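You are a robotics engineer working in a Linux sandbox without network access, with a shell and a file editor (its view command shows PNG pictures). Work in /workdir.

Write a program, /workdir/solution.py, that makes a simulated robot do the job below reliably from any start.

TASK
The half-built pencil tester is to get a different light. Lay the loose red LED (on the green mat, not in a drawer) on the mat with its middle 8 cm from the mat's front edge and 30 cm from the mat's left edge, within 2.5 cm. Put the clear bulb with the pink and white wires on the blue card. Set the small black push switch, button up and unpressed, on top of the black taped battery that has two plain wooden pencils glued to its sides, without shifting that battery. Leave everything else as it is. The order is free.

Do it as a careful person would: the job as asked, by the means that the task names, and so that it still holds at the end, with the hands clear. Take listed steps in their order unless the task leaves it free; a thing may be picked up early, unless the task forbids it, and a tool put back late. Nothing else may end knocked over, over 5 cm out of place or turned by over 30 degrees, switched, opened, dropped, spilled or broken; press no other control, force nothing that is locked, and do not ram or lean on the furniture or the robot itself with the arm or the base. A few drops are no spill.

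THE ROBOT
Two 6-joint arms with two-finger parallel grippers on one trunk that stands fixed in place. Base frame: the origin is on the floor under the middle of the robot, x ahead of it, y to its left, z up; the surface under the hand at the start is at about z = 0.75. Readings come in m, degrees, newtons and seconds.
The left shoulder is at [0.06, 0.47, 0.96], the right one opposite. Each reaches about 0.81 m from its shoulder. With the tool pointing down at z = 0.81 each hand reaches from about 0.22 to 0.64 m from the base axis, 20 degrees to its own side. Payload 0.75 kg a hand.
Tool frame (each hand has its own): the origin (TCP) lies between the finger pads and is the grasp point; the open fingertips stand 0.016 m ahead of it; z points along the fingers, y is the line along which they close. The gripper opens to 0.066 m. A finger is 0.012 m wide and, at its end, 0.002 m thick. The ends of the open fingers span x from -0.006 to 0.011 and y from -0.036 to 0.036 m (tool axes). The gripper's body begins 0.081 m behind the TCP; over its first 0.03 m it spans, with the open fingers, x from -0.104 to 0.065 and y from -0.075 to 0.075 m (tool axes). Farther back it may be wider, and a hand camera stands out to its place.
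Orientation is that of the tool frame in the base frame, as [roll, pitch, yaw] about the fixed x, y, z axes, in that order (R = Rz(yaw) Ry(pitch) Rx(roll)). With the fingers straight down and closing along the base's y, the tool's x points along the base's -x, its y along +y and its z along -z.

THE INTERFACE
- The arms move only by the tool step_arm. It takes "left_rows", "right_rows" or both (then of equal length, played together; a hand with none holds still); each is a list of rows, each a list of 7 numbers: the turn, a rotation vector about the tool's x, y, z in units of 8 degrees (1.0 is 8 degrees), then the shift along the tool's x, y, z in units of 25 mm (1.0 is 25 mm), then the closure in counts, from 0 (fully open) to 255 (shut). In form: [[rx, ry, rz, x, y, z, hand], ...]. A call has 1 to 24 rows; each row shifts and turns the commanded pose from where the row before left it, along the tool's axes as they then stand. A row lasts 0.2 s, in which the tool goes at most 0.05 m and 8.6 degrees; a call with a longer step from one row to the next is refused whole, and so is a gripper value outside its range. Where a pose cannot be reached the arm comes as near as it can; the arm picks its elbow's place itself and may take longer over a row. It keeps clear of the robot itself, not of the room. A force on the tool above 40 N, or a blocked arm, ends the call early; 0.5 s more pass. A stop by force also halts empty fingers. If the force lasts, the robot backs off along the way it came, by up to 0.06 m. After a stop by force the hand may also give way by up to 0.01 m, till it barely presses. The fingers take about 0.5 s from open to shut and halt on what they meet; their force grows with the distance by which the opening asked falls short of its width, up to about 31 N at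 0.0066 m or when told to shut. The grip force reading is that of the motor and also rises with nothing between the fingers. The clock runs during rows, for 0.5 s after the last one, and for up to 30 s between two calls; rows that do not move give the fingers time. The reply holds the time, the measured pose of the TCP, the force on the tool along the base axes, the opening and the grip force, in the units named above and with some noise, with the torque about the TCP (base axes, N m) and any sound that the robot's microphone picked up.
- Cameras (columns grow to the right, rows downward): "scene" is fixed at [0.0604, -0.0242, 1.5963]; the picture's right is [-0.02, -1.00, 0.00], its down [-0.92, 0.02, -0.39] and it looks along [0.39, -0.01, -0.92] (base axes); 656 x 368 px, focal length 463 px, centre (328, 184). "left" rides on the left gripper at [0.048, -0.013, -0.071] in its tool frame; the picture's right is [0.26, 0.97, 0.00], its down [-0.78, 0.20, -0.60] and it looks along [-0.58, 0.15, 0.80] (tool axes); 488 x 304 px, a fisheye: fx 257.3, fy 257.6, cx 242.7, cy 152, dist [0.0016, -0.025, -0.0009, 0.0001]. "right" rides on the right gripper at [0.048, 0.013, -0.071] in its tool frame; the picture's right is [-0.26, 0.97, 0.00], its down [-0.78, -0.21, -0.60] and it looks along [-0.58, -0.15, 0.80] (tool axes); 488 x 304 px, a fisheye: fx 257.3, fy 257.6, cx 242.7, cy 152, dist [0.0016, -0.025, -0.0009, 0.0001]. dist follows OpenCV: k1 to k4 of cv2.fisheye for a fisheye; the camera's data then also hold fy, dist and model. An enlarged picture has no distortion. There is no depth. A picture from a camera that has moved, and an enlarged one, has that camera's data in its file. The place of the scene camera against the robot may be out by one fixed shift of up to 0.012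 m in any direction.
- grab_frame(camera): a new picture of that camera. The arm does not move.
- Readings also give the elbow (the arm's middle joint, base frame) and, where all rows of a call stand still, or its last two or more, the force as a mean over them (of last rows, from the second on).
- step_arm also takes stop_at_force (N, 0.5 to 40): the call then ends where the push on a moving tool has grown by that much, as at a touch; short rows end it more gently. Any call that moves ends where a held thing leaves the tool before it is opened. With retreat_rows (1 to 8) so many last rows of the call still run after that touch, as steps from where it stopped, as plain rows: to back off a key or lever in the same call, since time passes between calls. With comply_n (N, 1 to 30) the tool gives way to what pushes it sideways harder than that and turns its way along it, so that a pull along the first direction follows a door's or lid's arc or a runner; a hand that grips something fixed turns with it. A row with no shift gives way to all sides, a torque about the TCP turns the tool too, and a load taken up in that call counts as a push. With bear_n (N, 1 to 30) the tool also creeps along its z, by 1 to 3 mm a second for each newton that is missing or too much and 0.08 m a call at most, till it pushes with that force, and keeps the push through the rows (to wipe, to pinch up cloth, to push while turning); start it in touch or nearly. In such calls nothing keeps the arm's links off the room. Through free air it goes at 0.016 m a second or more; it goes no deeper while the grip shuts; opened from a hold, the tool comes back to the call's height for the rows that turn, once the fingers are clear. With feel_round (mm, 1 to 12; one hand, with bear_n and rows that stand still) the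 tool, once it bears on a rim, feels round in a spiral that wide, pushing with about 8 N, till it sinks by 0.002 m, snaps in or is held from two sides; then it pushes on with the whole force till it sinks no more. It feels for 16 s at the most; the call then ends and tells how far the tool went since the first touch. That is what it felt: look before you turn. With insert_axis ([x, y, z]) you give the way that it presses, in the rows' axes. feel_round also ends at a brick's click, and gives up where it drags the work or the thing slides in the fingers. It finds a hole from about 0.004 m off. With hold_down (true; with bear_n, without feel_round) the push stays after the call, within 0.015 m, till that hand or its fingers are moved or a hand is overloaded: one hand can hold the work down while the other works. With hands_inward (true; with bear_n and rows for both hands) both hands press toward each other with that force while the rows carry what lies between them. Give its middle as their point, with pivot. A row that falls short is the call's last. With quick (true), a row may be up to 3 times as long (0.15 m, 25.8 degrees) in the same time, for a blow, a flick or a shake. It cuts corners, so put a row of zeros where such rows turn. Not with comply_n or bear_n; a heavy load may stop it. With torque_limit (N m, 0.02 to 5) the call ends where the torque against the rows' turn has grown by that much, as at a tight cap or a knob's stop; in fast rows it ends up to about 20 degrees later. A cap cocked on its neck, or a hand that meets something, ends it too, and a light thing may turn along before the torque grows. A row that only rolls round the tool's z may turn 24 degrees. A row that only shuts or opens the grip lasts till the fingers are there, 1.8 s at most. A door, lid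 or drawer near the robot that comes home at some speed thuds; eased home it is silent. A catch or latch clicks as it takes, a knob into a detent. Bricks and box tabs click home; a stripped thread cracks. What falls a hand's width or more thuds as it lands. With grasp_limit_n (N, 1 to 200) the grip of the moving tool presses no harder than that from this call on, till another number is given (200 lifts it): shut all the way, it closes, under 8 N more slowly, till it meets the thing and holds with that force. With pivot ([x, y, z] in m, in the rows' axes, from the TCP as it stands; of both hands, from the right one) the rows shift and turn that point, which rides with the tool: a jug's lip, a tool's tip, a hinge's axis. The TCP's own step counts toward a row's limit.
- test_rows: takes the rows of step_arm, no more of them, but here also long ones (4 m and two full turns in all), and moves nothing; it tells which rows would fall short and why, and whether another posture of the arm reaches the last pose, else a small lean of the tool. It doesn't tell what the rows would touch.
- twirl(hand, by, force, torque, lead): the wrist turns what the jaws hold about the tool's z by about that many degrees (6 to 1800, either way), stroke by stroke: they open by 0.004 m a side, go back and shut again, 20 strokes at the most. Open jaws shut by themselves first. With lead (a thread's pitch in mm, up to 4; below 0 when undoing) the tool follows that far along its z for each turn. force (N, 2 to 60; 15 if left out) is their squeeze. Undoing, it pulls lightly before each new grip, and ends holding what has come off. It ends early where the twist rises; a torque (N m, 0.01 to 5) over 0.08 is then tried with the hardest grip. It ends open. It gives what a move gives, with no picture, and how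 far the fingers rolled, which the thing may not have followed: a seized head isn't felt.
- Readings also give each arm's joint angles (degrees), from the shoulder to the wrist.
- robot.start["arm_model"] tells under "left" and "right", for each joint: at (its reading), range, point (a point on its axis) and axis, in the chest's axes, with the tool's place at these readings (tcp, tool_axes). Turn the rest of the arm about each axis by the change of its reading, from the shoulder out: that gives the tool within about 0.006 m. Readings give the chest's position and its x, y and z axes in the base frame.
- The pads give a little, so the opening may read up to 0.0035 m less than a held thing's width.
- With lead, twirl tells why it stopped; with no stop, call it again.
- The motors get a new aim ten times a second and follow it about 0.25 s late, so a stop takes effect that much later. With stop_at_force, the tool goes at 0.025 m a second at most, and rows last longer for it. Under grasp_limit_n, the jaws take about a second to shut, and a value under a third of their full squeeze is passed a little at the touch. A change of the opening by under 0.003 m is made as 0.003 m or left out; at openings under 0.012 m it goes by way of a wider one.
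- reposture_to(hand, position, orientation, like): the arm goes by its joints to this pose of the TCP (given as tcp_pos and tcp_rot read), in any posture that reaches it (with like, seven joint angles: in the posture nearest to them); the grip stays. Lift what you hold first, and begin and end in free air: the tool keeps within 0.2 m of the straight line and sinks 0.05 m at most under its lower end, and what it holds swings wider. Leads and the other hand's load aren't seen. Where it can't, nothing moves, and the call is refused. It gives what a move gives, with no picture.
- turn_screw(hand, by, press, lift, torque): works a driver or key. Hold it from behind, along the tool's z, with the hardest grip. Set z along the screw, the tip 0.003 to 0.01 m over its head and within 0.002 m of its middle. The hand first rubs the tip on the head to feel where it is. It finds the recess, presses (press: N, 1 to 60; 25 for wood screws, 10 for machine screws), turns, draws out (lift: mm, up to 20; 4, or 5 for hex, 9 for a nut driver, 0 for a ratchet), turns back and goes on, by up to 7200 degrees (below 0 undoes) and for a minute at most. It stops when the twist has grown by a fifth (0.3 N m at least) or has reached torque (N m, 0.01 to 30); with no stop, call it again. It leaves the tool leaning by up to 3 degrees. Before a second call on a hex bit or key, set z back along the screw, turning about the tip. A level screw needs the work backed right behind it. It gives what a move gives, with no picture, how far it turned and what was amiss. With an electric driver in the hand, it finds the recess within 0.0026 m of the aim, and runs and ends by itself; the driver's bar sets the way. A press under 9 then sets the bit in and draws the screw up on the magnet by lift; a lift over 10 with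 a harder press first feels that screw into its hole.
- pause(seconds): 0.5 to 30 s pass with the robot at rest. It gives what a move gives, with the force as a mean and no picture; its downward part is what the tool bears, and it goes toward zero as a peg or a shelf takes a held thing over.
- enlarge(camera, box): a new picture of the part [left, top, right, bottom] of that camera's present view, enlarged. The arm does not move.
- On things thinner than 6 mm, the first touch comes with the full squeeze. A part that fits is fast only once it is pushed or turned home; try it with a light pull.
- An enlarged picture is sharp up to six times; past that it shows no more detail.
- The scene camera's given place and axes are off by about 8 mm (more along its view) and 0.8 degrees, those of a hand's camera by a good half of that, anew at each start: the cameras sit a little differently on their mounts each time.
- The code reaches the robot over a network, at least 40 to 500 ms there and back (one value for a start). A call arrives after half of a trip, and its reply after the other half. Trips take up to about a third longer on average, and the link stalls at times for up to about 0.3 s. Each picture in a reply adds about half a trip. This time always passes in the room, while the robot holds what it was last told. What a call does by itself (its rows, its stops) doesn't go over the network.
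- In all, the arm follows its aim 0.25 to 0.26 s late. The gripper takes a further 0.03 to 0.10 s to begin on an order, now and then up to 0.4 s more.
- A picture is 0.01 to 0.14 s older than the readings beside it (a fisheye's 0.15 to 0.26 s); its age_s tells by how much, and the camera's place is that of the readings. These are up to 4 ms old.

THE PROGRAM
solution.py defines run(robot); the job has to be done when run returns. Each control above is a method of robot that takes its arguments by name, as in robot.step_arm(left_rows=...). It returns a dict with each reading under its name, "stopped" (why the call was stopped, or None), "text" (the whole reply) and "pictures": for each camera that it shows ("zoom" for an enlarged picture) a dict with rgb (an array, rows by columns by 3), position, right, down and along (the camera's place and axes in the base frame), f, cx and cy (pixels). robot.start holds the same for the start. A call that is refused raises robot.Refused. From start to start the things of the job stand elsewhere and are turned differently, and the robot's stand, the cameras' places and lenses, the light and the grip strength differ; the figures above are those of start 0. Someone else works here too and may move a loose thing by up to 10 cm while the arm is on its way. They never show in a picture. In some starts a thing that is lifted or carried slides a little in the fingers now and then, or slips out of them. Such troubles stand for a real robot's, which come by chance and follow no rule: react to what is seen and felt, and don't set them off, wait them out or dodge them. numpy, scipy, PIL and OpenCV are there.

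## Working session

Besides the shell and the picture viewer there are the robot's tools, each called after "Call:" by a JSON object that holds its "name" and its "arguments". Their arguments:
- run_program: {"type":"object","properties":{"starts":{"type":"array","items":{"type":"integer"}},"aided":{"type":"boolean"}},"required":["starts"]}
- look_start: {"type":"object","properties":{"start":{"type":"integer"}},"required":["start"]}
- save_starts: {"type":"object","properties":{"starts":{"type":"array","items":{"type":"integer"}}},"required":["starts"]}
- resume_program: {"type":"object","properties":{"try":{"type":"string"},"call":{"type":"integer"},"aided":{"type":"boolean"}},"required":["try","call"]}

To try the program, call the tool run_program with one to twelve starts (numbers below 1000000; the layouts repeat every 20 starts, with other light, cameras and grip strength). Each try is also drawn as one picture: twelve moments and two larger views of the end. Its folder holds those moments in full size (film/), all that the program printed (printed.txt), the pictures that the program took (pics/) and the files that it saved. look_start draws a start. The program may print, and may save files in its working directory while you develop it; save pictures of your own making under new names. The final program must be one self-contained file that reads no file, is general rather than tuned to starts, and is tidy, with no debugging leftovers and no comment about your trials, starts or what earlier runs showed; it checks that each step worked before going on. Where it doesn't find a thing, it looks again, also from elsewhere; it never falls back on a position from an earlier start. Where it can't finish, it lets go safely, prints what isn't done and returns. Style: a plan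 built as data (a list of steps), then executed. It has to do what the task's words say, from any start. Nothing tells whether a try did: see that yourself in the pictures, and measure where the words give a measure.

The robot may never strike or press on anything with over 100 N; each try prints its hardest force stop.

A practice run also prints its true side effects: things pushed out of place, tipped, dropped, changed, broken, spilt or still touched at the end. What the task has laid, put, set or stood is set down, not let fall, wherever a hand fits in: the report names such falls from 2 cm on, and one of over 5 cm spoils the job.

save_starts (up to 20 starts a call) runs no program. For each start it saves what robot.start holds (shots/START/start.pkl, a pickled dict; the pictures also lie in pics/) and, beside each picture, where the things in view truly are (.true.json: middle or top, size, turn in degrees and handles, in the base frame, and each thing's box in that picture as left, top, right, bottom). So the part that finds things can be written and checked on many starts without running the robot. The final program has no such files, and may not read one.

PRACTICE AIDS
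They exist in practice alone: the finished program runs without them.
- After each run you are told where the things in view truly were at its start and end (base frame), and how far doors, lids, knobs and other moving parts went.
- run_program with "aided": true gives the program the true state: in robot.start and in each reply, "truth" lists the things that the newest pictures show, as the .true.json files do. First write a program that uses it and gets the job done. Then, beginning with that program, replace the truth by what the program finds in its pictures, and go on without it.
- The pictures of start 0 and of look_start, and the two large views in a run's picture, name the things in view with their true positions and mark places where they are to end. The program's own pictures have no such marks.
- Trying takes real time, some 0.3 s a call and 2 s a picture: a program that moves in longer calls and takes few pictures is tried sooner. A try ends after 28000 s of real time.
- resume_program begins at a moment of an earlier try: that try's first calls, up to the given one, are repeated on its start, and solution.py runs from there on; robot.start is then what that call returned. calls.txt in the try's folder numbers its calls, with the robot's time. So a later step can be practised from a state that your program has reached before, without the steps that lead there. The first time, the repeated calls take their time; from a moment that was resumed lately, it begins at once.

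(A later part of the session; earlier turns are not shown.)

```bash
cd /workdir; cat parts/c_arm.py
```

```text
# ---------------------------------------------------------------- arms

JOINTS = [0, 1, 3, 4, 5, 6]
WRIST_TO_TIP = 0.216
EASY_REACH = 0.565                      # from shoulder to wrist


class Chain:
    """Kinematics of one arm, from the base frame to the fingertips, as its motors read."""

    def __init__(self, start, side):
        model = start["arm_model"][side]
        self.home = np.radians(model["at"])[JOINTS]
        self.limits = np.radians(model["range"])[JOINTS]
        self.points = np.array(model["point"])[JOINTS] + start["chest position"]
        axes = unit(np.array(model["axis"])[JOINTS])
        self.axes, self.crosses = axes, np.cross(np.eye(3), axes[:, None])
        tool = Rotation.from_matrix(np.transpose(model["tool_axes"])).as_matrix()
        self.tip = pose(tool, start[side + "_tcp_pos"]) @ pose(position=TIP)

    def _frames(self, joints):
        frames = [np.eye(4)]
        for cross, point, angle in zip(self.crosses, self.points, joints - self.home):
            rotation = np.eye(3) + np.sin(angle) * cross + (1 - np.cos(angle)) * cross @ cross
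            frames.append(frames[-1] @ pose(rotation, point - rotation @ point))
        return np.array(frames)

    def forward(self, joints):
        return self._frames(joints)[-1] @ self.tip

    def inverse(self, goal, joints):
        """The joint angles near the given ones that reach a pose, or None."""
        for _ in range(25):
            frames = self._frames(joints)
            tip = frames[-1] @ self.tip
            miss = np.r_[goal[:3, 3] - tip[:3, 3], turn_between(tip, goal)]
            if np.abs(miss).max() < 1e-6:
                return joints
            axes = np.einsum("nij,nj->ni", frames[:-1, :3, :3], self.axes)
            points = np.einsum("nij,nj->ni", frames[:-1, :3, :3], self.points) + frames[:-1, :3, 3]
            slope = np.hstack([np.cross(axes, tip[:3, 3] - points), axes])
            step = slope @ np.linalg.solve(slope.T @ slope + 1e-7 * np.eye(6), miss)
            joints = joints + step * min(1.0, 0.5 / np.abs(step).max())
        return None

    def friction(self, joints):
        """How far each joint's command must lead it to move it down, and up, its range."""
        frames = self._frames(joints)
        elbow, wrist = ((frames[k] @ [*self.points[k], 1])[:2] for k in (2, 4))
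        reach = np.linalg.norm(wrist - self.points[1, :2]) - 0.51
        lever = np.linalg.norm(wrist - elbow) - 0.28
        return np.radians([[-0.16, -2.75 - 4.4 * reach, -0.75, -0.16, -0.24, -0.18],
                           [0.14, -0.3 - 1.16 * reach, 0.05 - 2.5 * lever, 0.2, 0.22, 0.17]])

    def wrist(self, goals):
        """From the shoulder to the wrist, for one pose or many."""
        return goals[..., :3, 3] - WRIST_TO_TIP * goals[..., :3, 2] - self.points[1]

    def roll(self, goals):
        """About how far the hand is rolled from the middle of its range."""
        return wrap(heading(goals[..., :3, 1]) - heading(self.wrist(goals)) - np.pi / 2)

    def posture(self, goal):
        """The elbow-up posture for a pose if it leaves every joint some play, or None."""
        wrist = self.wrist(goal)
        swing = wrap(heading(wrist) - heading(self.points[4] - self.points[1]))
        joints = self.home.copy()
        joints[0] += swing * self.axes[0, 2]
        roll = wrap(heading(goal[:2, 1]) - heading(self.tip[:2, 1]) - swing)
        joints[5] += roll * np.sign(self.axes[5, 2])
        joints = self.inverse(goal, joints)
        if joints is None:
            return None
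        joints[5] = wrap(joints[5])
        play = np.minimum(joints - self.limits[:, 0], self.limits[:, 1] - joints)
        fine = (play > np.radians([5, 1.5, 16, 90, 6, 4])).all() and joints[4] > np.radians(12)
        return joints if fine else None


def finger_outline(opening):
    """Points round the outline of both fingertips (tip frame), each with a neighbour along it."""
    points = []
    for side in (-1, 1):
        back = np.array([-TIP_HALF_WIDTH, side * (opening / 2 - 0.00015), 0])
        front = back * [-1, 1, 1]
        outer = front + [0, side * 0.0015, 0]
        corners = [back + 0.012 * np.array([-0.354, side * 0.086, -1]), back, front, outer,
                   outer + 0.006 * np.array([0.221, side * 0.42, -1])]
        for first, second, count in zip(corners, corners[1:], (10, 12, 3, 8)):
            for share in (np.arange(count) + 0.5) / count:
                points.append([first + (second - first) * s for s in (share, share + 0.01 * side)])
    return np.array(points) - [0, 0, 0.0007]


def finger_points(opening, length, margin=0.0):
    """Points that fill the end of each finger (tip frame), grown by a margin."""
    along, out, up = lattice(np.linspace(0, 1, 7), np.linspace(0, 1, 3), np.linspace(0, length, 9)).T
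    x = (2 * along - 1) * (TIP_HALF_WIDTH + margin) + up * (0.575 * along - 0.354)
    y = opening / 2 - margin + out * (0.0015 + 2 * margin + 0.42 * up)
    return np.array([np.column_stack([x, side * y, -up]) for side in (-1, 1)])


class Hand:
    """One arm with its gripper and camera. Poses are those of the fingertips in the mat frame."""

    def __init__(self, robot, side):
        self.robot, self.side = robot, side
        self.chain = Chain(robot.start, side)
        self.learnt = np.zeros((2, 6))      # corrections to the joints' friction
        self.grip, self.parked = 0.0, False
        self._read(robot.start)
        self.command = self.reading
        self.mount = np.linalg.inv(self.reading) @ View(robot.start["pictures"][side]).given
        self.set_base(np.eye(4))

    def set_base(self, base):
        self.level, self.tilt, self.shift = base[:3, :3], base[:3, :3], base[:3, 3]

    def _true(self, reading):
        return pose(self.tilt @ reading[:3, :3], self.level @ reading[:3, 3] + self.shift)

    def _as_read(self, true):
        reading = true.copy()
        reading[..., :3, :3] = self.tilt.T @ true[..., :3, :3]
        reading[..., :3, 3] = (true[..., :3, 3] - self.shift) @ self.level
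        return reading

    def _read(self, reply):
        axes = Rotation.from_euler("xyz", reply[self.side + "_tcp_rot"], degrees=True).as_matrix()
        self.reading = pose(axes, reply[self.side + "_tcp_pos"]) @ pose(position=TIP)
        rounded = np.radians(reply[self.side + "_joint angles"])[JOINTS]
        exact = self.chain.inverse(self.reading, rounded)
        self.joints = rounded if exact is None else exact
        self.opening = reply[self.side + "_opening"]

    @property
    def pose(self):
        return self._true(self.reading)

    def strain(self, goals):
        """How hard poses are to reach: 0 for easy, 1 for barely, infinite for not at all."""
        readings = self._as_read(goals)
        reach = np.linalg.norm(self.chain.wrist(readings), axis=-1)
        roll = np.degrees(np.abs(self.chain.roll(readings)))
        strain = np.maximum((reach - 0.545) / 0.058, (roll - 130) / 28).clip(0)
        return np.where((strain < 1) & (reach > 0.25), 2 * strain ** 2 + 4 * strain ** 6, np.inf)

    def _eased(self, goal):
        """A pose as the motors read it, leant a little if that draws in an outstretched arm."""
        reading = self._as_read(goal)
        wrist = self.chain.wrist(reading)
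        angle = np.clip((np.linalg.norm(wrist) - EASY_REACH) / WRIST_TO_TIP, 0, np.radians(6))
        lean = turn(angle * unit(np.cross(reading[:3, 2], wrist)))
        return pose(lean @ reading[:3, :3], reading[:3, 3])

    def sweep(self, start, end):
        """Poses from one to another of the same lean, along which the wrist goes straight."""
        readings = self._as_read(np.array([start, end]))
        wrists = self.chain.wrist(readings)
        angle = np.diff(self.chain.roll(readings))[0] + wrap(np.diff(heading(wrists))[0])
        rest = turn_between(pose(turn([0, 0, angle])) @ start, end)
        first, last = (each[:3, 3] - WRIST_TO_TIP * each[:3, 2] for each in (start, end))
        length = np.linalg.norm(end[:3, 3] - start[:3, 3]) + 0.1 * abs(angle)
        poses = []
        for share in np.linspace(0, 1, int(length / 0.01) + 2):
            axes = turn(rest * share) @ turn([0, 0, angle * share]) @ start[:3, :3]
            poses.append(pose(axes, first + (last - first) * share + WRIST_TO_TIP * axes[:, 2]))
        return np.array(poses)

    # -- moving

    def _order(self, control, **arguments):
        try:
            reply = control(**arguments)
        except self.robot.Refused as refusal:
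            raise Trouble(f"the {self.side} arm refused a move: {refusal}") from None
        self._read(reply)
        if reply["stopped"]:
            self.command = self.reading
            raise Stopped(f"the {self.side} arm was stopped: {reply['stopped']}")

    def _play(self, commands, **options):
        """Sends the arm through commanded poses, one row for each or more where they are far."""
        rows, to_tool, at = [], pose(position=-TIP), self.command
        for command in commands:
            step = np.linalg.inv(at @ to_tool) @ command @ to_tool
            vector = Rotation.from_matrix(step[:3, :3]).as_rotvec()
            parts = int(max(np.linalg.norm(step[:3, 3]) / 0.048,
                            np.linalg.norm(vector) / np.radians(8.4))) + 1
            for part in range(parts):
                shift = turn(-vector * part / parts) @ step[:3, 3] / parts
                rows.append([*np.degrees(vector) / parts / 8, *shift / 0.025, self.grip])
            at = command
        for first in range(0, len(rows), 24):
            chunk = np.array(rows[first:first + 24]).tolist()
            self._order(self.robot.step_arm, **{self.side + "_rows": chunk}, **options)
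        self.command = at

    def move(self, *goals, learn=True):
        """Goes straight through poses; each joint's command leads it by its friction."""
        before, joints, at = self.joints, self.joints, self.reading
        aim = self.chain.inverse(self.command, joints)
        aim = joints if aim is None else aim
        commands, ways = [], np.zeros(6, int)
        for goal in map(self._eased, goals):
            if self.chain.posture(goal) is None:
                raise Trouble(f"the {self.side} arm cannot reach there")
            vector, shift = turn_between(at, goal), goal[:3, 3] - at[:3, 3]
            count = int(max(np.linalg.norm(shift) / 0.012, np.linalg.norm(vector) / 0.11)) + 1
            for share in np.arange(1, count + 1) / count:
                between = pose(turn(vector * share) @ at[:3, :3], at[:3, 3] + shift * share)
                wanted = self.chain.inverse(between, joints)
                if wanted is None:
                    raise Trouble(f"the {self.side} arm cannot get there")
                lead = self.chain.friction(wanted) + self.learnt
                moves = np.abs(wanted - joints) > np.radians([0.03, 0.03, 0.05, 0.1, 0.08, 0.2])
                ways = np.where(moves, np.sign(wanted - joints), ways).astype(int)
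                aim = np.where(moves, wanted + np.where(ways > 0, lead[1], lead[0]), aim)
                joints = np.where(moves, wanted, joints)
                commands.append(self.chain.forward(aim))
            at = goal
        self._play(commands + commands[-1:] * 2)
        for joint in np.flatnonzero(learn & (np.abs(joints - before) > np.radians(0.3))):
            self.learnt[int(ways[joint] > 0), joint] += 0.5 * (joints[joint] - self.joints[joint])
        self.learnt = np.clip(self.learnt, -np.radians(0.8), np.radians(0.8))

    def land(self, goal, within):
        """Sinks onto a pose from a centimetre above it, and does so again where it lands wide, as
        much shorter steps are lost in friction. It hardly presses, lest it drag the mat along.
        Gives what is left over."""
        aim, before = goal, np.inf
        for attempts_left in reversed(range(5)):
            self.move(aim, learn=False)
            self.look()
            miss = self.pose[:3, 3] - goal[:3, 3]
            wide, high = np.linalg.norm(miss[:2]) > within, 0.0013 < miss[2] < before - 0.0003
            if not (attempts_left and (wide or high)):
                return miss
            if wide:
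                self.move(lifted(self.pose, 0.01))
            aim = pose(position=-0.7 * miss * [wide, wide, high]) @ aim
            aim[2, 3] = max(aim[2, 3], goal[2, 3] - 0.003)
            before = np.inf if wide else miss[2]

    def swing(self, reading):
        """Goes by its joints to a pose (base frame) high above the table."""
        joints = self.chain.posture(reading)
        if joints is None:
            raise Trouble(f"the {self.side} arm cannot reach there")
        tool = reading @ pose(position=-TIP)
        angles = Rotation.from_matrix(tool[:3, :3]).as_euler("xyz", degrees=True)
        self.parked = False
        self._order(self.robot.reposture_to, hand=self.side, position=tool[:3, 3].tolist(),
                    orientation=angles.tolist(), like=np.degrees(np.insert(joints, 2, 0)).tolist())
        self.command = reading

    def hover(self, goal):
        """Swings to well above a pose, drawn in as far as the reach demands."""
        reading = self._as_read(lifted(goal, 0.12 - goal[2, 3]))
        wrist = self.chain.wrist(reading)
        reading[:2, 3] -= unit(wrist[:2]) * max(0, np.linalg.norm(wrist) - EASY_REACH)
        self.swing(reading)

    def park(self):
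        """Goes out to its own side, out of the scene camera's way."""
        if not self.parked:
            self.swing(pose(FINGERS_DOWN, [0.27, 0.56 if self.side == "left" else -0.52, 0.96]))
            self.parked = True

    def go_to_height(self, height):
        """Rises or sinks where it is, by the readings alone."""
        for _ in range(3):
            if abs(height - self.pose[2, 3]) > 0.003:
                self._play([lifted(self.command, height - self.pose[2, 3])] * 2)

    def withdraw(self, floor):
        """Lowers onto the floor what it may still hold, lets go, rises and parks."""
        if self.grip == 255:
            if self.opening > 0.001:
                self.go_to_height(min(floor, self.pose[2, 3]))
            self.set_opening(self.opening + RELEASE_ROOM)
        if self.pose[2, 3] < 0.06:
            self._play([lifted(self.command, 0.09 - self.pose[2, 3])])
        self.hover(self.pose)
        self.park()

    def holds(self, width):
        return self.grip == 255 and width - 0.0037 < self.opening < width + 0.003

    def set_opening(self, opening, **options):
        self.grip = float(np.clip(255 * (1 - opening / FULL_OPENING), 0, 255))
        self._play([self.command] * 2, **options)

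    # -- seeing

    def _grab(self):
        return View(self.robot.grab_frame(camera=self.side)["pictures"][self.side])

    def _enlarge(self, whole, points):
        pixels = whole.pixels(points)
        low = np.clip(pixels.min(0), 0, whole.size - 20)
        high = np.clip(pixels.max(0), low + 20, whole.size)
        reply = self.robot.enlarge(camera=self.side, box=[int(value) for value in (*low, *high)])
        view = View(reply["pictures"]["zoom"])
        view.pose = whole.pose @ np.linalg.inv(whole.given) @ view.given
        return view

    def calibrate(self):
        """Finds how the camera sits on the gripper from the outline of the fingertips."""
        self.set_opening(0.044)
        whole = self._grab()
        whole.pose = self.mount
        view = self._enlarge(whole, lattice([-0.024, 0.02], [-0.042, 0.042], [0]))
        outline, light = finger_outline(self.opening), np.log(view.rgb[..., 1] + np.float32(8))
        shift = np.zeros(3)
        for step, count, blur in ((0.0012, 9, 3.5), (0.0004, 4, 1.6), (0.00012, 4, 0.9)):
            span = np.arange(-count, count + 1) * step
            shifts = shift + lattice(span, span, span * 2.5) @ self.mount[:3, :3].T
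            pixels = view.pixels(outline - shifts[:, None, None])
            outward = unit(pixels[:, :, 1] - pixels[:, :, 0])[..., ::-1] * [1, -1] * blur
            smooth = cv2.GaussianBlur(light, (0, 0), blur)
            outside, inside = (ndimage.map_coordinates(
                smooth, (pixels[:, :, 0] + side * outward).T[::-1], order=1, mode="nearest")
                for side in (1, -1))
            contrast = np.clip(outside - inside, -0.5, 0.6)
            best = contrast.mean(0).argmax()
            shift = shifts[best]
        if np.mean(contrast[:, best] > 0.12) < 0.75:
            raise Trouble(f"the {self.side} camera does not make out its fingertips")
        self.mount = pose(position=shift) @ self.mount

    def look(self, first=False):
        """Takes a picture and learns from the grid in it where the hand truly is."""
        view = self._grab()
        guess, rays = self.pose @ self.mount, line_rays(view)
        camera = None if first else fit_grid(guess, rays)
        if camera is None and rays.shape[1]:
            camera = fit_grid(search_grid(guess, rays, np.radians(9), 0.02), rays)
        if camera is None:
            raise Trouble(f"the {self.side} camera does not make out the mat's grid")
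        view.pose = anchor_on_edges(view, camera) if first else camera
        true = view.pose @ np.linalg.inv(self.mount)
        self.tilt = true[:3, :3] @ self.reading[:3, :3].T
        self.shift = true[:3, 3] - self.level @ self.reading[:3, 3]
        return self._hide_fingers(view)

    def close_up(self, whole, place, radius):
        """An enlarged picture of what lies round a place that `whole` has just shown."""
        corners = place + lattice([-radius, radius], [-radius, radius], [0])
        return self._hide_fingers(self._enlarge(whole, corners))

    def _hide_fingers(self, view):
        for finger in finger_points(self.opening + 0.0015, 0.06, 0.0005):
            finger[:, 1] -= np.sign(finger[:, 1]) * 0.08 * finger[:, 2]
            pixels = view.pixels(placed(self.pose, finger)).clip(-9000, 9000).astype(np.int32)
            cv2.fillConvexPoly(view.clear, cv2.convexHull(pixels), 0)
        return view
```

```bash
cd /workdir; cat parts/d_map.py parts/e_plan.py
```

```text
# ---------------------------------------------------------------- finding the things

def band(outlines, near, far, heights, pitch=0.8):
    """Points at a height, or several, between two distances outside outlines, all in mm."""
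    found = []
    for outline in map(np.float32, outlines):
        low, high = (outline.min(0) - abs(far)) // pitch, (outline.max(0) + abs(far)) // pitch
        points = lattice(*map(np.arange, low, high + 2)).astype(float) * pitch
        found += [(x, y) for x, y in points
                  if near <= -cv2.pointPolygonTest(outline, (x, y), True) <= far]
    return np.array([(x, y, z) for x, y in found for z in np.atleast_1d(heights)]) / 1000


def stroke(*points):
    return [*points, *points[-2:0:-1]]


def box(back, front, half_width, middle=0.0):
    return [(back, middle - half_width), (front, middle - half_width),
            (front, middle + half_width), (back, middle + half_width)]


@dataclass(eq=False)
class Shape:
    """What a thing looks like. Each clue names a kind of surface, the points (in the thing's own
    frame) where it shows, and points round them where it does not."""
    name: str
    clues: list
    grain: float = 0.0012       # cell size of the first, coarse search
    sides: tuple = (1,)         # -1 stands for lying on its other side
    reversible: bool = False    # it looks the same turned end for end
    enough: float = 0.47        # least score of a sighting

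    def __post_init__(self):
        points = np.vstack([inside for _, inside, _ in self.clues]) * [1, 1, 0]
        self.middle = (points.min(0) + points.max(0)) / 2
        self.radius = np.linalg.norm(points, axis=1).max()
        self.span = np.linalg.norm(points - self.middle, axis=1).max()


INSIDE = -99
HEAD = [stroke((-1.8, 0), (1.8, 0))]
LED_LEGS = [stroke((-7, 0), (-29, 0))]
PINK_WIRE = [(-12.5, -6.5), (-15.5, -8.4), (-20, -8.8), (-33, -8.8), (-40, -9.7), (-46, -12.7),
             (-51, -17.5), (-54.3, -24), (-56.3, -31), (-58, -45), (-57.7, -53)]
WHITE_WIRE = [(-4.5, 0.9), (-10, 0), (-16.7, -4.8), (-26, -9), (-30.5, -12), (-34, -16.5),
              (-36, -23), (-38.8, -39.5), (-37.5, -48)]
PINK_START, WHITE_START = [stroke(*PINK_WIRE[:4])], [stroke(*WHITE_WIRE[:4])]
SWITCH_BODY = [[(9, 3), (5.6, 6.25), (-5.6, 6.25), (-9, 3), (-9, -3), (-5.6, -6.25), (5.6, -6.25),
                (9, -3)]]
SWITCH_TABS = [box(12, 15.5, 2.6), box(-15.5, -12, 2.6)]
PENCIL = [(-98, -3.6), (50, -3.6), (63, -1), (63, 1), (50, 3.6), (-98, 3.6)]
PENCIL_AXES = (-17.3, 17.3)
PENCILS = [[(x, y + axis) for x, y in PENCIL] for axis in PENCIL_AXES]
BATTERY_BODY = [box(-24, 29, 13.3)]
CARD_OUTLINE = [box(-55, 55, 30)]
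BATTERY_TOP, CARD_TOP = 0.018, 0.0008

LED = Shape("red LED", [
    ("red", band(HEAD, 1.2, 2.2, 2.6, 0.5), band(HEAD, 3.4, 5, 2.6)),
    ("solid", band(HEAD, 1.4, 2.4, 2.6, 0.5), band(HEAD, 3.4, 5, 2.6)),
    ("solid", band(LED_LEGS, 0.7, 1.7, 2, 0.6), band(LED_LEGS, 2.8, 4.2, 2))])
BULB = Shape("wired bulb", [
    ("solid", band(HEAD, 0, 2.4, 2.6, 0.5), band(HEAD, 3.4, 5, 2.6)),
    ("pink", band(PINK_START, 0, 0.5, 1, 0.5), band(PINK_START, 1.8, 3, 1)),
    ("grey", band(WHITE_START, 0, 0.45, 1.3, 0.5), band(WHITE_START, 1.6, 2.6, 1.3))],
    sides=(1, -1), enough=0.43)
SWITCH = Shape("push switch", [
    ("solid", band(SWITCH_BODY, -1.6, 0, (0.5, 5.3)), band(SWITCH_BODY, 1.5, 4, 2.7)),
    ("dark", band(SWITCH_BODY, INSIDE, -1, 5.3, 1.5), band(SWITCH_BODY, 3, 6, 2.7, 1.5)),
    ("solid", band(SWITCH_TABS, INSIDE, 0, 2.5, 0.7), band(SWITCH_TABS, 1, 2.6, 2.5))],
    reversible=True)
SWITCH_ON_TOP = Shape("push switch", [
    ("silver", band([tab], INSIDE, 0, 2.5, 0.7), around) for tab in SWITCH_TABS
    for around in (band(SWITCH_BODY, INSIDE, -1, 5.3), band([tab], 1, 2.6, 2.5))],
    reversible=True, enough=0.42)
PENCIL_CLUE = ("wood", band(PENCILS, -1.6, 0, 9, 1.5), band(PENCILS, 1, 3.5, 9, 1.5))
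BATTERY = Shape("battery", [
    PENCIL_CLUE,
    ("wood", band([box(-98, -93, 3, y) for y in PENCIL_AXES], INSIDE, 0, 9),
     band([box(-104, -99, 3, y) for y in PENCIL_AXES], INSIDE, 0, 9)),
    ("grey", band(BATTERY_BODY, INSIDE, -2, 16, 2),
     band([box(-70, -40, 8), box(40, 60, 8)], INSIDE, 0, 9, 2))], grain=0.0025)
BATTERY_FROM_NEAR = Shape("battery", [
    PENCIL_CLUE,
    ("grey", band([box(-22, 10, 11)], INSIDE, 0, 17, 2),
     band([box(-22, 10, 5, y) for y in (-36, 36)], INSIDE, 0, 9, 2))], enough=0.55)
CARD = Shape("blue card", [
    ("card", band(CARD_OUTLINE, -3, -0.5, 0, 1), band(CARD_OUTLINE, 0.5, 3, 0, 1))],
    grain=0.003, reversible=True, enough=0.55)


def ramp(values, low, high):
    return np.clip((values - low) / (high - low), 0, 1)


def surfaces(rgb):
    """How much each pixel looks like each kind of surface, from 0 to 1."""
    red, green, blue = np.moveaxis(rgb.astype(np.float32), -1, 0)
    total = red + green + blue + 30
    mat = is_green(rgb)
    light = total / (np.median(total[mat]) if mat.any() else 280)
    purple = (red + blue - 2 * green) / total
    covered = ramp(purple, -0.32, -0.1)
    card = covered * ramp(np.minimum(0.55 * (blue - red), blue - green) / total, 0.04, 0.08)
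    solid, reddish = covered - card, ramp(purple, 0.04, 0.16)
    pink = ramp(np.minimum(purple, (red - green) / total), 0, 0.055)
    wood = solid * (1 - reddish) * ramp((red - blue) / total, 0.03, 0.08)
    grey = solid * (1 - np.maximum(pink, wood))
    return {"solid": solid, "card": card, "red": reddish, "pink": pink, "wood": wood,
            "grey": grey, "dark": solid * ramp(light, 1.4, 0.9),
            "silver": grey * ramp(light, 0.9, 2.6)}


@dataclass
class Sighting:
    pose: np.ndarray    # of the thing's own frame, whose origin is on what it lies on
    side: int = 1
    score: float = 1.0

    @property
    def place(self):
        return self.pose[:3, 3]

    def carry(self, points):
        """Takes points from the thing's own frame to the mat frame."""
        return (points * [1, self.side, 1]) @ self.pose[:3, :3].T + self.place

    def agrees_with(self, other):
        return (np.linalg.norm(self.place - other.place) < 0.012
                and np.linalg.norm(turn_between(self.pose, other.pose)) < np.radians(20))


def best_of(sightings):
    return max(filter(None, sightings), key=lambda found: found.score, default=None)


def lying(x, y, yaw, level=0.0):
    return pose(turn([0, 0, yaw]), [x, y, level])


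class Map:
    """Pictures from one camera position, laid flat on a level plane; rows run along x."""

    def __init__(self, views, low, high, cell, level=0.0):
        self.low, self.cell, self.level = np.array(low), cell, level
        self.views, self.eye = views, views[0].pose[:3, 3]
        axes = [np.arange(a, b, cell) for a, b in zip(low, high)]
        self.points = np.stack(np.meshgrid(*axes, [level], indexing="ij"), -1)[:, :, 0]
        self.rgb = np.zeros(self.points.shape, np.uint8)
        self.seen = np.zeros(self.points.shape[:2], np.float32)
        for view in views:
            pixels = view.pixels(self.points).astype(np.float32)
            clear = cv2.remap(view.clear, pixels, None, cv2.INTER_LINEAR) == 255
            self.rgb[clear] = cv2.remap(view.rgb, pixels, None, cv2.INTER_LINEAR)[clear]
            self.seen[clear] = 1
        self.kinds = {kind: image * self.seen for kind, image in surfaces(self.rgb).items()}
        self.kinds["solid"] -= self.kinds["wood"] * ~on_mat(self.points, 0.001)
        self.kinds["seen"], self.blurred = self.seen, {}

    @classmethod
    def around(cls, views, place, radius, cell):
        return cls(views, place[:2] - radius, place[:2] + radius, cell, place[2])

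    def _flatten(self, points):
        """Where points above the plane show on it."""
        stretch = (self.eye[2] - self.level) / (self.eye[2] - points[..., 2:])
        return self.eye[:2] + (points[..., :2] - self.eye[:2]) * stretch

    def _image(self, kind, blur):
        if (kind, blur) not in self.blurred:
            self.blurred[kind, blur] = cv2.GaussianBlur(self.kinds[kind], (0, 0), blur / self.cell)
        return self.blurred[kind, blur]

    def sample(self, kind, points, blur=0.0002):
        cells = (self._flatten(points) - self.low) / self.cell
        return ndimage.map_coordinates(self._image(kind, blur), np.moveaxis(cells, -1, 0), order=1)

    def _scores(self, shape, side, level, places, blur):
        """How well a shape fits at each (x, y, yaw). A hidden clue counts as a weak one."""
        turns = (turn(places[:, 2:] * [0, 0, 1]) * [1, side, 1]).transpose(0, 2, 1)
        shifts = places[:, None] * [1, 1, 0] + [0, 0, level]
        scores = 1.0
        for kind, *patches in shape.clues:
            seen, shown = (np.array([self.sample(what, points @ turns + shifts, blur).mean(1)
                                     for points in patches]) for what in ("seen", kind))
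            inside, around = shown / np.maximum(seen, 0.01)
            trust = ramp(seen.min(0), 0.1, 0.5)
            scores = scores * np.maximum(trust * (inside - around) + (1 - trust) * 0.25, 0.002)
        return scores ** (1 / len(shape.clues))

    def refine(self, shape, guess):
        """The best fit of a shape within a few millimetres of a guess."""
        best = np.array([*guess.place[:2], heading(guess.pose[:2, 0])])
        steps = lattice(*[np.arange(-2, 3)] * 3) * [1, 1, 1.5 / shape.radius]
        for step in shape.grain * np.array([0.8, 0.4, 0.4, 0.15]):
            places = best + steps * step
            scores = self._scores(shape, guess.side, guess.place[2], places, 0.8 * step)
            best = places[scores.argmax()]
        return Sighting(lying(*best, guess.place[2]), guess.side, scores.max())

    def _candidates(self, shape, allowed):
        """Where a shape fits best in a coarse search over all turns and allowed places."""
        skip = max(1, round(shape.grain / self.cell))
        grain, middle = skip * self.cell, self.points.mean((0, 1))
        half = int((shape.radius + 0.01) / grain)
        options = list(product(shape.sides, np.radians(np.arange(0, 360, 7.5))))
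        best, choice = -np.inf, 0
        for index, (side, yaw) in enumerate(options):
            there, scores = Sighting(pose(turn([0, 0, yaw]), middle), side), 1.0
            for kind, *patches in shape.clues:
                kernel = np.zeros((2 * half + 1,) * 2, np.float32)
                for sign, points in zip((1, -1), patches):
                    cells = np.rint((self._flatten(there.carry(points)) - middle[:2]) / grain)
                    cells = np.clip(cells.astype(int), -half, half) + half
                    np.add.at(kernel, tuple(cells.T), sign / len(points))
                image = np.ascontiguousarray(self._image(kind, 0.6 * grain)[::skip, ::skip])
                contrast = cv2.filter2D(image, -1, kernel, borderType=cv2.BORDER_CONSTANT)
                scores = scores * np.maximum(contrast, 0.02)
            best, choice = np.maximum(scores, best), np.where(scores > best, index, choice)
        peaks = np.argwhere((best == ndimage.maximum_filter(best, 5)) & allowed[::skip, ::skip])
        for cell in peaks[np.argsort(-best[tuple(peaks.T)])[:6]]:
            side, yaw = options[choice[tuple(cell)]]
            yield Sighting(lying(*self.low + cell * grain, yaw, self.level), side)

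    def find(self, shape, known=None):
        """The best sighting of a shape on the mat or near where it last was; or None."""
        allowed = on_mat(self.points)
        if known is not None:
            again = self.refine(shape, Sighting(lifted(known.pose, self.level - known.place[2]),
                                                known.side))
            if again.score > shape.enough + 0.1:
                return again
            allowed |= np.linalg.norm(self.points - known.place, axis=-1) < 0.12
        fits = (self.refine(shape, guess) for guess in self._candidates(shape, allowed))
        return best_of(fit for fit in fits if fit.score > shape.enough)


# ---------------------------------------------------------------- choosing how to move a part

@dataclass(eq=False)
class Part:
    """A thing that is carried, and how it is held."""
    shape: Shape
    width: float            # between the fingers
    waist: float            # height at which the pads meet it
    tips: float             # height of the fingertips over what it lies on
    body: np.ndarray        # points that it covers
    trail: np.ndarray       # the same with all that hangs on it


def covered_by(outlines, margin):
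    return band(outlines, INSIDE, margin, 0, 1.5)


WIRES = [stroke(*PINK_WIRE), stroke(*WHITE_WIRE)]
LED_PART = Part(LED, 0.0052, 0.0026, 0.0, covered_by(HEAD + LED_LEGS, 4.5),
                covered_by(HEAD + LED_LEGS, 3))
BULB_PART = Part(BULB, 0.0052, 0.0026, 0.0, covered_by(HEAD, 4.5), covered_by(HEAD + WIRES, 2))
SWITCH_PART = Part(SWITCH, 0.0125, 0.0042, 0.0018, covered_by(SWITCH_BODY + SWITCH_TABS, 4),
                   covered_by(SWITCH_BODY + SWITCH_TABS, 1))


class Relief:
    """How high things stand on the mat, as far as the pictures tell."""

    def __init__(self, charts, battery, part, found):
        self.low, self.cell = charts[0].low, charts[0].cell
        solid = False
        for chart in reversed(charts):
            solid = np.where(chart.seen, chart.kinds["solid"] > 0.6, solid)
        self.heights = np.zeros(solid.shape, np.float32)
        self.heights[ndimage.binary_opening(solid, np.ones((2, 2)))] = 0.003
        self.heights[ndimage.binary_opening(solid, np.ones((6, 6)))] = 0.008
        self._stamp(found.carry(part.body), 0)
        self._stamp(battery.carry(covered_by(PENCILS, 0)), 0.013)
        self._stamp(battery.carry(covered_by(BATTERY_BODY, 0)), BATTERY_TOP)

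    def _cells(self, points):
        cells = np.rint((points[..., :2] - self.low) / self.cell).astype(int)
        return tuple(np.moveaxis(np.clip(cells, 0, np.array(self.heights.shape) - 1), -1, 0))

    def _stamp(self, points, height):
        mask = np.zeros(self.heights.shape, bool)
        mask[self._cells(points)] = True
        self.heights[ndimage.binary_dilation(mask, np.ones((3, 3)))] = height

    def widened(self, spread):
        """A function that gives the greatest height within a distance of points."""
        heights = ndimage.maximum_filter(self.heights, 2 * int(spread / self.cell) + 1)
        return lambda points: heights[self._cells(points)]

    def crowding(self, poses, points):
        """A cost for each pose, by how deep the points (of its frame) would be in other things."""
        points = placed(poses, points)
        depth = (self.heights[self._cells(points)] - np.maximum(points[..., 2], 0) - 0.001).clip(0)
        return np.where(depth.max(-1) > 0.004, np.inf, 100 * depth.sum(-1) ** 0.7)


@dataclass
class Leg:
    """One pick and one set-down."""
    hand: Hand
    hold: np.ndarray        # the fingertips' pose in the part's frame, once it is held
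    reach: np.ndarray       # the same as the fingers close; they turn a skewed part straight
    opening: float
    spot: np.ndarray        # where the part goes, in the frame of `onto`
    onto: Shape = None      # what it is set on, or None for the mat


def holds(part):
    """Ways to hold a part, as (the fingertips' pose in its frame, cost)."""
    pad = finger_points(0, 0.008)[0] * [1, 0, 1]
    for flip, lean in product((0, np.pi), np.radians([0, 8, -8, 16, -16, 23, -23, -30])):
        axes = turn([0, 0, flip]) @ FINGERS_DOWN @ turn([0, lean, 0])
        height = part.tips + TIP_HALF_WIDTH * abs(np.sin(lean))
        points = placed(pose(axes, [0, 0, height]), pad)
        touching = points[np.abs(points[:, 2] - part.waist) < 0.0006, 0]
        yield pose(axes, [-(touching.min() + touching.max()) / 2, 0, height]), 5 * lean ** 2


def resting_level(place, card):
    if not on_mat(place):
        return -MAT_THICKNESS
    on_card = (np.abs(np.linalg.solve(card.pose, [*place, 1])[:2]) < [0.055, 0.03]).all()
    return CARD_TOP if on_card else 0.0


def waysides(part, side, relief, card):
    """Free places on the mat where a part can be put down to be taken up anew."""
    places = lattice(np.arange(0.06, 0.33, 0.02), np.arange(-0.48, -0.11, 0.02), [0])
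    places = [place for place in places[relief.widened(0.028)(places) == 0]
              if np.linalg.norm(place - card.place) > 0.085]
    poses = np.array([lying(x, y, yaw) for x, y, _ in places
                      for yaw in np.radians(np.arange(0, 360, 15))]).reshape(-1, 4, 4)
    return poses[relief.crowding(poses, part.trail[::4] * [1, side, 1]) == 0]


def plan_leg(hands, step, found, support, relief, card, failed):
    """The best next leg for a part: straight to its place, or to where that gets easier.
    Holds like those of the failed legs are avoided."""
    part = step.part
    spots, liking = (np.array(each) for each in zip(*step.spots(found)))
    goals, stops = support.pose @ spots, waysides(part, found.side, relief, card)

    def way(poses):
        turned = wrap(heading(poses[:, :3, 0]) - heading(found.pose[:3, 0]))
        return 0.1 * np.abs(turned) + np.linalg.norm(poses[:, :3, 3] - found.place, axis=1)

    direct, first_legs, second_legs = [], [], []
    for hand, (hold, cost) in product(hands, holds(part)):
        fingers = finger_points(part.width + RELEASE_ROOM, 0.02, 0.001).reshape(-1, 3)
        finish = liking + hand.strain(goals @ hold)
        if step.onto is not BATTERY:
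            finish += relief.crowding(goals @ hold, fingers)
            finish += 0.03 * relief.crowding(goals, part.trail[::4] * [1, found.side, 1])
        pause = hand.strain(stops @ hold)
        second_legs.append(pause + cost + finish.min())
        cost += 2 * sum(leg.hand is hand and np.linalg.norm(turn_between(leg.hold, hold)) < 0.2
                        for leg in failed)
        for skew, room in product(np.radians([0, 12, -12, 24, -24]), (0.011, 0.007)):
            reach, opening = lying(0, 0, skew) @ hold, part.width + room + 0.012 * abs(skew)
            fingers = np.vstack([*finger_points(opening, 0.02, 0.001),
                                 *finger_points(opening - room / 2, 0.02)])
            pick = (cost + 4 * abs(skew) + 100 * (0.011 - room) + hand.strain(found.pose @ reach)
                    + relief.crowding(found.pose @ reach, fingers))
            if np.isfinite(pick):
                costs = pick + finish + way(goals)
                direct.append((costs.min(), Leg(hand, hold, reach, opening,
                                                spots[costs.argmin()], step.onto)))
                first_legs.append((pick + pause, (hand, hold, reach, opening)))
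    onward = np.min(second_legs, 0) + 2 * way(stops) + 1.5
    options = direct + [((costs + onward).min(), Leg(*grip, stops[(costs + onward).argmin()]))
                        for costs, grip in first_legs if len(stops)]
    cost, leg = min(options, key=lambda option: option[0], default=(np.inf, None))
    if not np.isfinite(cost):
        raise Trouble(f"there is no clear way to move the {part.shape.name}")
    return leg


def plan_route(hand, part, side, hold, goal, relief):
    """Poses that take a held part to just above its goal: low, and round what is tall."""
    straight = hand.sweep(hand.pose, goal @ hold)
    bow = np.sin(np.linspace(0, np.pi, len(straight)))[:, None] * np.cross(
        straight[-1, :3, 3] - straight[0, :3, 3], [0, 0, 1])
    tall, wide = relief.widened(0.008), relief.widened(0.022)
    options = []
    for bend in np.linspace(-0.4, 0.4, 9):
        path = straight.copy()
        path[:, :3, 3] += bend * bow
        parts = path @ np.linalg.inv(hold)
        under = np.maximum(tall(placed(parts, part.trail * [1, side, 1])).max(1),
                           wide(path[:, :3, 3]))
        heights = ndimage.maximum_filter1d(under.clip(0.003), 3) + CARRY_CLEARANCE
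        path[:, 2, 3] += heights - parts[:, 2, 3]
        cost = (abs(bend) + 4 * np.mean(under > 0.01) + hand.strain(path).clip(0, 20).mean()
                + 10 * np.mean(~on_mat(path[:, :3, 3], 0.03)))
        options.append((cost, path))
    return min(options, key=lambda option: option[0])[1]
```

```bash
cd /workdir; cat parts/f_run.py; cat dev/debug.py
```

```text
# ---------------------------------------------------------------- the plan

@dataclass(eq=False)
class Step:
    words: str
    part: Part
    onto: Shape             # what the part goes on, or None for the mat
    spots: callable         # gives (pose on that, dislike) for each good way to lie there
    reached: callable       # tells whether a sighting, in the frame of that, will do


LED_GOAL = np.array([0.08, -0.30, 0.0])
LED_MIDDLE = np.array([-0.0137, 0.0, 0.0])


def led_spots(found):
    return [(lying(*LED_GOAL[:2], yaw) @ pose(position=-LED_MIDDLE), 0.0)
            for yaw in np.radians(np.arange(0, 360, 15))]


def led_reached(found):
    return np.linalg.norm((found.carry(LED_MIDDLE) - LED_GOAL)[:2]) < 0.012


def bulb_spots(found):
    """The bulb a little off the card's middle, its wires along the card the other way."""
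    return [(lying(0, 0, flip + skew, CARD_TOP) @ lying(0.024, 0, found.side * np.radians(-40)),
             2 * abs(skew))
            for flip, skew in product((0, np.pi), np.radians(np.arange(-90, 90, 10)))]


def bulb_reached(found):
    return (np.abs(found.place[:2]) < [0.04, 0.022]).all()


def switch_spots(found):
    """Beside the lead that crosses the battery's top."""
    return [(lying(0.0095, -0.0038, flip + skew, BATTERY_TOP), 3 * abs(skew - 0.1))
            for flip, skew in product((0, np.pi), np.radians([-10, 0, 10, 20, 30]))]


def switch_reached(found):
    return found.place[2] > 0.01 and (np.abs(found.place[:2]) < [0.018, 0.009]).all()


PLAN = [
    Step("put the wired bulb on the blue card", BULB_PART, CARD, bulb_spots, bulb_reached),
    Step("lay the red LED on its place on the mat", LED_PART, None, led_spots, led_reached),
    Step("set the push switch on the battery", SWITCH_PART, BATTERY, switch_spots, switch_reached),
]


# ---------------------------------------------------------------- carrying it out

MAP_CELL = 0.0006
LOOKOUTS = [(x, y, 0) for x in (0.32, 0.12) for y in (-0.37, -0.23, -0.51, -0.09)]
MOST_LEGS, MOST_FAILURES = 20, 5


def persist(action, attempts=3):
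    """Does an action, and does it again where it runs into trouble."""
    for _ in range(attempts - 1):
        with suppress(Trouble):
            return action()
    return action()


class Worker:
    def __init__(self, robot):
        self.hands = [Hand(robot, side) for side in ("left", "right")]
        self.charts, self.sightings, self.earlier, self.failed_legs = [], {}, {}, []
        self.park()
        self.camera = persist(lambda: SceneCamera(robot))
        self.ready = [hand for hand, y in zip(self.hands, (-0.15, -0.42)) if self.prepare(hand, y)]

    def park(self, but=None):
        for hand in self.hands:
            if hand is not but:
                with suppress(Trouble):
                    persist(hand.park)

    def prepare(self, hand, y):
        """Has a hand get its bearings over the mat; tells whether it did."""
        hand.set_base(self.camera.base)
        self.park(but=hand)
        for x, aside in ((0.1, 0), (0.14, 0.03), (0.06, -0.03)):
            with suppress(Trouble):
                hand.hover(pose(FINGERS_DOWN, [x, y + aside, 0]))
                hand.calibrate()
                hand.look(first=True)
                return True
        return False

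    # -- looking

    def survey(self):
        """Takes new pictures of the whole mat, with both arms out of the way."""
        self.park()
        self.charts = [Map(self.camera.survey(), *WORK_AREA, MAP_CELL)]
        self.earlier.update({shape: found for shape, found in self.sightings.items() if found})
        self.sightings = {None: Sighting(np.eye(4))}

    def look_out(self, place):
        """Maps the mat round a place through the nearer hand's camera."""
        goal = pose(FINGERS_DOWN, place - [0.11, 0, 0])
        hand = min(self.ready, key=lambda hand: hand.strain(goal))
        self.park(but=hand)
        hand.set_opening(FULL_OPENING)
        hand.hover(goal)
        whole = hand.look()
        views = [hand.close_up(whole, place + [ahead, 0, 0], 0.085) for ahead in (0.06, -0.06)]
        return Map(views, *WORK_AREA, MAP_CELL)

    def _all_charts(self):
        """The maps of this survey: the scene camera's, then one from each lookout in turn."""
        yield from self.charts
        for place in LOOKOUTS[len(self.charts) - 1:]:
            self.charts.append(self.look_out(np.array(place)))
            yield self.charts[-1]

    def _find(self, chart, shape):
        finds = [chart.find(shape, self.earlier.get(shape))]
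        if shape is SWITCH:
            top = lifted(self.locate(BATTERY).pose, BATTERY_TOP)[:3, 3]
            finds.append(Map.around(chart.views, top, 0.05, 0.0003).find(SWITCH_ON_TOP))
        return best_of(finds)

    def locate(self, shape):
        if shape not in self.sightings:
            finds = (self._find(chart, shape) for chart in self._all_charts())
            self.sightings[shape] = next(filter(None, finds), None)
        if not self.sightings[shape]:
            raise Trouble(f"the {shape.name} is not to be seen")
        return self.sightings[shape]

    def track(self, hand, shape, known):
        """Finds a thing anew through a hand's camera, near where it was; or gives None."""
        view = hand.look()
        if shape.span < 0.04:
            view = hand.close_up(view, known.carry(shape.middle), shape.span + 0.01)
        chart = Map.around([view], known.place, shape.radius + 0.015, shape.grain / 5)
        found = chart.find(shape, known) if shape.span < 0.04 else chart.refine(shape, known)
        if found and shape.reversible and found.pose[:3, 0] @ known.pose[:3, 0] < 0:
            found.pose = found.pose @ lying(0, 0, np.pi)
        return found

    def confirm(self, hand, shape, known):
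        """Makes sure that a thing has stayed where it was, and gives its exact place."""
        found = self.track(hand, shape, known)
        if not found or found.score < shape.enough or not found.agrees_with(known):
            raise Trouble(f"the {shape.name} is no longer where it was")
        return found

    # -- handling

    def pick(self, part, found, leg):
        """Grasps a part; gives where it lay and the fingertips' pose in its frame."""
        hand, shape = leg.hand, part.shape if found.place[2] < 0.01 else SWITCH_ON_TOP
        self.park(but=hand)
        hand.set_opening(leg.opening)
        hand.hover(found.pose @ leg.reach)
        hand.look()
        for height in (0.036, 0.022, 0.01):
            hand.move(lifted(found.pose @ leg.reach, height))
            found = self.confirm(hand, shape, found)
        miss = hand.land(found.pose @ leg.reach, 0.0022)
        if miss[2] > 0.002 or np.linalg.norm(miss[:2]) > 0.0035:
            raise Trouble(f"the fingers do not get down beside the {shape.name}")
        hand.set_opening(0, grasp_limit_n=GRIP_FORCE)
        self.check_hold(hand, part)
        offset = (hand.pose - found.pose @ leg.reach)[:3, 3] @ found.pose[:3, :3]
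        return found, pose(position=offset * [1, 0, 1]) @ leg.hold

    def check_hold(self, hand, part):
        if not hand.holds(part.width):
            raise Trouble(f"the {part.shape.name} is not between the fingers")

    def carry(self, hand, part, side, hold, goal, relief):
        hand.move(lifted(hand.pose, CARRY_CLEARANCE))
        path = plan_route(hand, part, side, hold, goal, relief)
        for stretch in np.array_split(path, len(path) // 12 + 1):
            self.check_hold(hand, part)
            persist(hand.look)
            hand.move(*stretch)

    def set_down(self, hand, part, hold, goal):
        hand.look()
        hand.move(lifted(goal @ hold, 0.009))
        self.check_hold(hand, part)
        hand.look()
        hand.land(lifted(goal @ hold, 0.0007), 0.0028 if goal[2, 3] > 0.01 else 0.005)
        hand.set_opening(part.width + RELEASE_ROOM)
        hand.move(lifted(hand.pose, 0.03))

    def transfer(self, part, found, leg, relief):
        """Picks a part up and sets it down; where that goes wrong, takes it back."""
        hand, support = leg.hand, self.locate(leg.onto)
        found, hold = self.pick(part, found, leg)
        try:
            self.carry(hand, part, found.side, hold, support.pose @ leg.spot, relief)
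            if leg.onto is not None:
                self.confirm(hand, BATTERY_FROM_NEAR if leg.onto is BATTERY else leg.onto, support)
            self.set_down(hand, part, hold, support.pose @ leg.spot)
        except Trouble as trouble:
            if hand.holds(part.width) and not isinstance(trouble, Stopped):
                self.carry(hand, part, found.side, hold, found.pose, relief)
                self.set_down(hand, part, hold, found.pose)
            raise

    def is_done(self, step):
        try:
            found, support = self.locate(step.part.shape), self.locate(step.onto)
        except Trouble:
            return False
        return step.reached(Sighting(np.linalg.inv(support.pose) @ found.pose, found.side))

    def advance(self, step):
        """Moves a step's part to its place, or one leg nearer to it."""
        found, card = self.locate(step.part.shape), self.locate(CARD)
        if found.place[2] == 0:
            found.pose[2, 3] = resting_level(found.place, card)
        relief = Relief(self.charts, self.locate(BATTERY), step.part, found)
        failed = [leg for there, leg in self.failed_legs if there.agrees_with(found)]
        leg = plan_leg(self.ready, step, found, self.locate(step.onto), relief, card, failed)
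        try:
            self.transfer(step.part, found, leg, relief)
        except Trouble:
            self.failed_legs.append((found, leg))
            raise
        finally:
            floor = relief.widened(0.008)(leg.hand.pose[:3, 3]) + leg.hold[2, 3]
            persist(lambda: leg.hand.withdraw(floor))


def work_through(worker, plan):
    """Carries out a plan, checking all of it after each move; gives the steps left undone."""
    failures = dict.fromkeys(plan, 0)
    for legs_left in reversed(range(MOST_LEGS + 1)):
        worker.survey()
        pending = [step for step in plan if not worker.is_done(step)]
        step = min(pending, key=failures.get, default=None)
        if step is None or failures[step] == MOST_FAILURES or not legs_left:
            return pending
        try:
            worker.advance(step)
        except Trouble as trouble:
            failures[step] += 1
            print(f"Trying to {step.words}: {trouble}.")


def run(robot):
    try:
        worker = Worker(robot)
        pending = work_through(worker, PLAN)
        worker.park()
    except Trouble as trouble:
        pending = PLAN
        print(f"Cannot begin: {trouble}.")
    for step in pending:
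        print(f"Not done: {step.words}.")

import pickle as _pk
from PIL import Image as _Im
_log=[];_ims=[];_recs=[]
np.set_printoptions(precision=1,suppress=True,linewidth=200)
def _say(*a): _log.append(' '.join(str(x) for x in a))
def _d(P): return f'{P[:3,3]*1000} {np.degrees(heading(P[:3,0])):.0f}'
def _wrap(cls,name,after):
    f=getattr(cls,name)
    def g(self,*a,**k):
        try: r=f(self,*a,**k)
        except Exception as e:
            _say('!!',name,repr(e));raise
        after(self,r,*a,**k);return r
    setattr(cls,name,g)
_last={}
_wrap(Hand,'_read',lambda s,r,rep:_last.update(t=rep['time_s'],F=rep[s.side+'_ft_force']))
_wrap(Hand,'move',lambda s,r,*g,**k:_say(f'{_last["t"]:.0f}s move',s.side[0],len(g),'to',_d(g[-1]),'miss',(s.pose-g[-1])[:3,3]*1000,f'{np.degrees(np.linalg.norm(turn_between(s.pose,g[-1]))):.1f}deg op {s.opening*1000:.1f}'))
_wrap(Hand,'set_opening',lambda s,r,o,**k:_say('open',o,'->',s.opening))
_wrap(Hand,'calibrate',lambda s,r:_say('mount',s.mount[:3,3]*1000))
_wrap(Hand,'land',lambda s,r,*a:_say('LAND',r*1000))
_look=Hand.look
def _lk(self,*a,**k):
    p=self.pose
    try: v=_look(self,*a,**k)
    except Trouble as e: _say('!! look',e);raise
    _last['view']=v
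    if np.linalg.norm((self.pose-p)[:3,3])>0.0015: _say('  look',(self.pose-p)[:3,3]*1000,np.degrees(turn_between(p,self.pose)))
    return v
Hand.look=_lk
_wrap(Hand,'close_up',lambda s,r,*a:_last.update(view=r))
def _tr(s,r,hand,shape,known,*a,**k):
    v=_last['view'];im=v.rgb.copy();im[v.clear==0]=im[v.clear==0]//2+np.uint8([70,0,70])
    _recs.append((v.__dict__,shape.name,known.pose,known.side))
    if r is not None:
        for kind,a,b in shape.clues:
            for x,y in v.pixels(r.carry(a)): cv2.circle(im,(int(round(x)),int(round(y))),0,(255,128,0),1)
    cv2.putText(im,f'{len(_ims)} {shape.name} '+(f'{r.score:.2f}' if r else 'none'),(3,24),0,0.8,(255,255,0),2)
    _ims.append(cv2.resize(im,(300,300),interpolation=cv2.INTER_AREA))
    _say('  track',len(_ims)-1,shape.name,'none' if r is None else f'{_d(r.pose)} sc {r.score:.2f} d {(r.place-known.place)*1000} {np.degrees(wrap(heading(r.pose[:3,0])-heading(known.pose[:3,0]))):.0f}')
_wrap(Worker,'track',_tr)
_wrap(Worker,'advance',lambda *a:None)
_wrap(Map,'find',lambda s,r,sh,*a,**k:s.cell>0.00029 and s.eye[2]>0.4 and _say('  find',sh.name,'none' if r is None else f'{_d(r.pose)} sc {r.score:.2f} {r.side}'))
_surveys=[]
def _sv(s,r,*a,**k):
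    _say('survey',len(_surveys));_Im.fromarray(s.charts[0].rgb[::-1,::-1]).save(f'survey{len(_surveys)}.jpg',quality=92);_surveys.append([{k:x for k,x in v.__dict__.items() if k!='clear'} for v in s.charts[0].views] if len(_surveys)==0 else None);_last['views']=s.charts[0].views
_wrap(Worker,'survey',_sv)
_sd=Worker.set_down
def _sd2(s,hand,part,hold,goal):
    _sd(s,hand,part,hold,goal)
    s.track(hand,SWITCH_ON_TOP if goal[2,3]>0.01 else part.shape,Sighting(goal))
Worker.set_down=_sd2
_pl=plan_leg
def plan_leg(hands,step,found,*a):
    g=_pl(hands,step,found,*a)
    _say('PLAN',step.part.shape.name,g.hand.side,f'lean {np.degrees(np.arcsin(g.hold[2,0])):.0f} skew {np.degrees(turn_between(g.hold,g.reach)[2]):.0f} open {g.opening*1000:.0f} spot',_d(g.spot),g.onto and g.onto.name);return g
_run=run
def run(robot):
    try: _run(robot)
    finally:
        _say('end',_last.get('t'))
        open('log.txt','w').write('\n'.join(_log)+'\n');_pk.dump({'tracks':_recs,'first':_surveys[:1],'last':[{k:x for k,x in v.__dict__.items() if k!='clear'} for v in _last.get('views',[])]},open('recs.pkl','wb'))
        if _ims:
            ims=_ims+[_ims[0]*0]*(-len(_ims)%7)
            _Im.fromarray(np.vstack([np.hstack(ims[i:i+7]) for i in range(0,len(ims),7)])).save('tracks.jpg',quality=90)
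```

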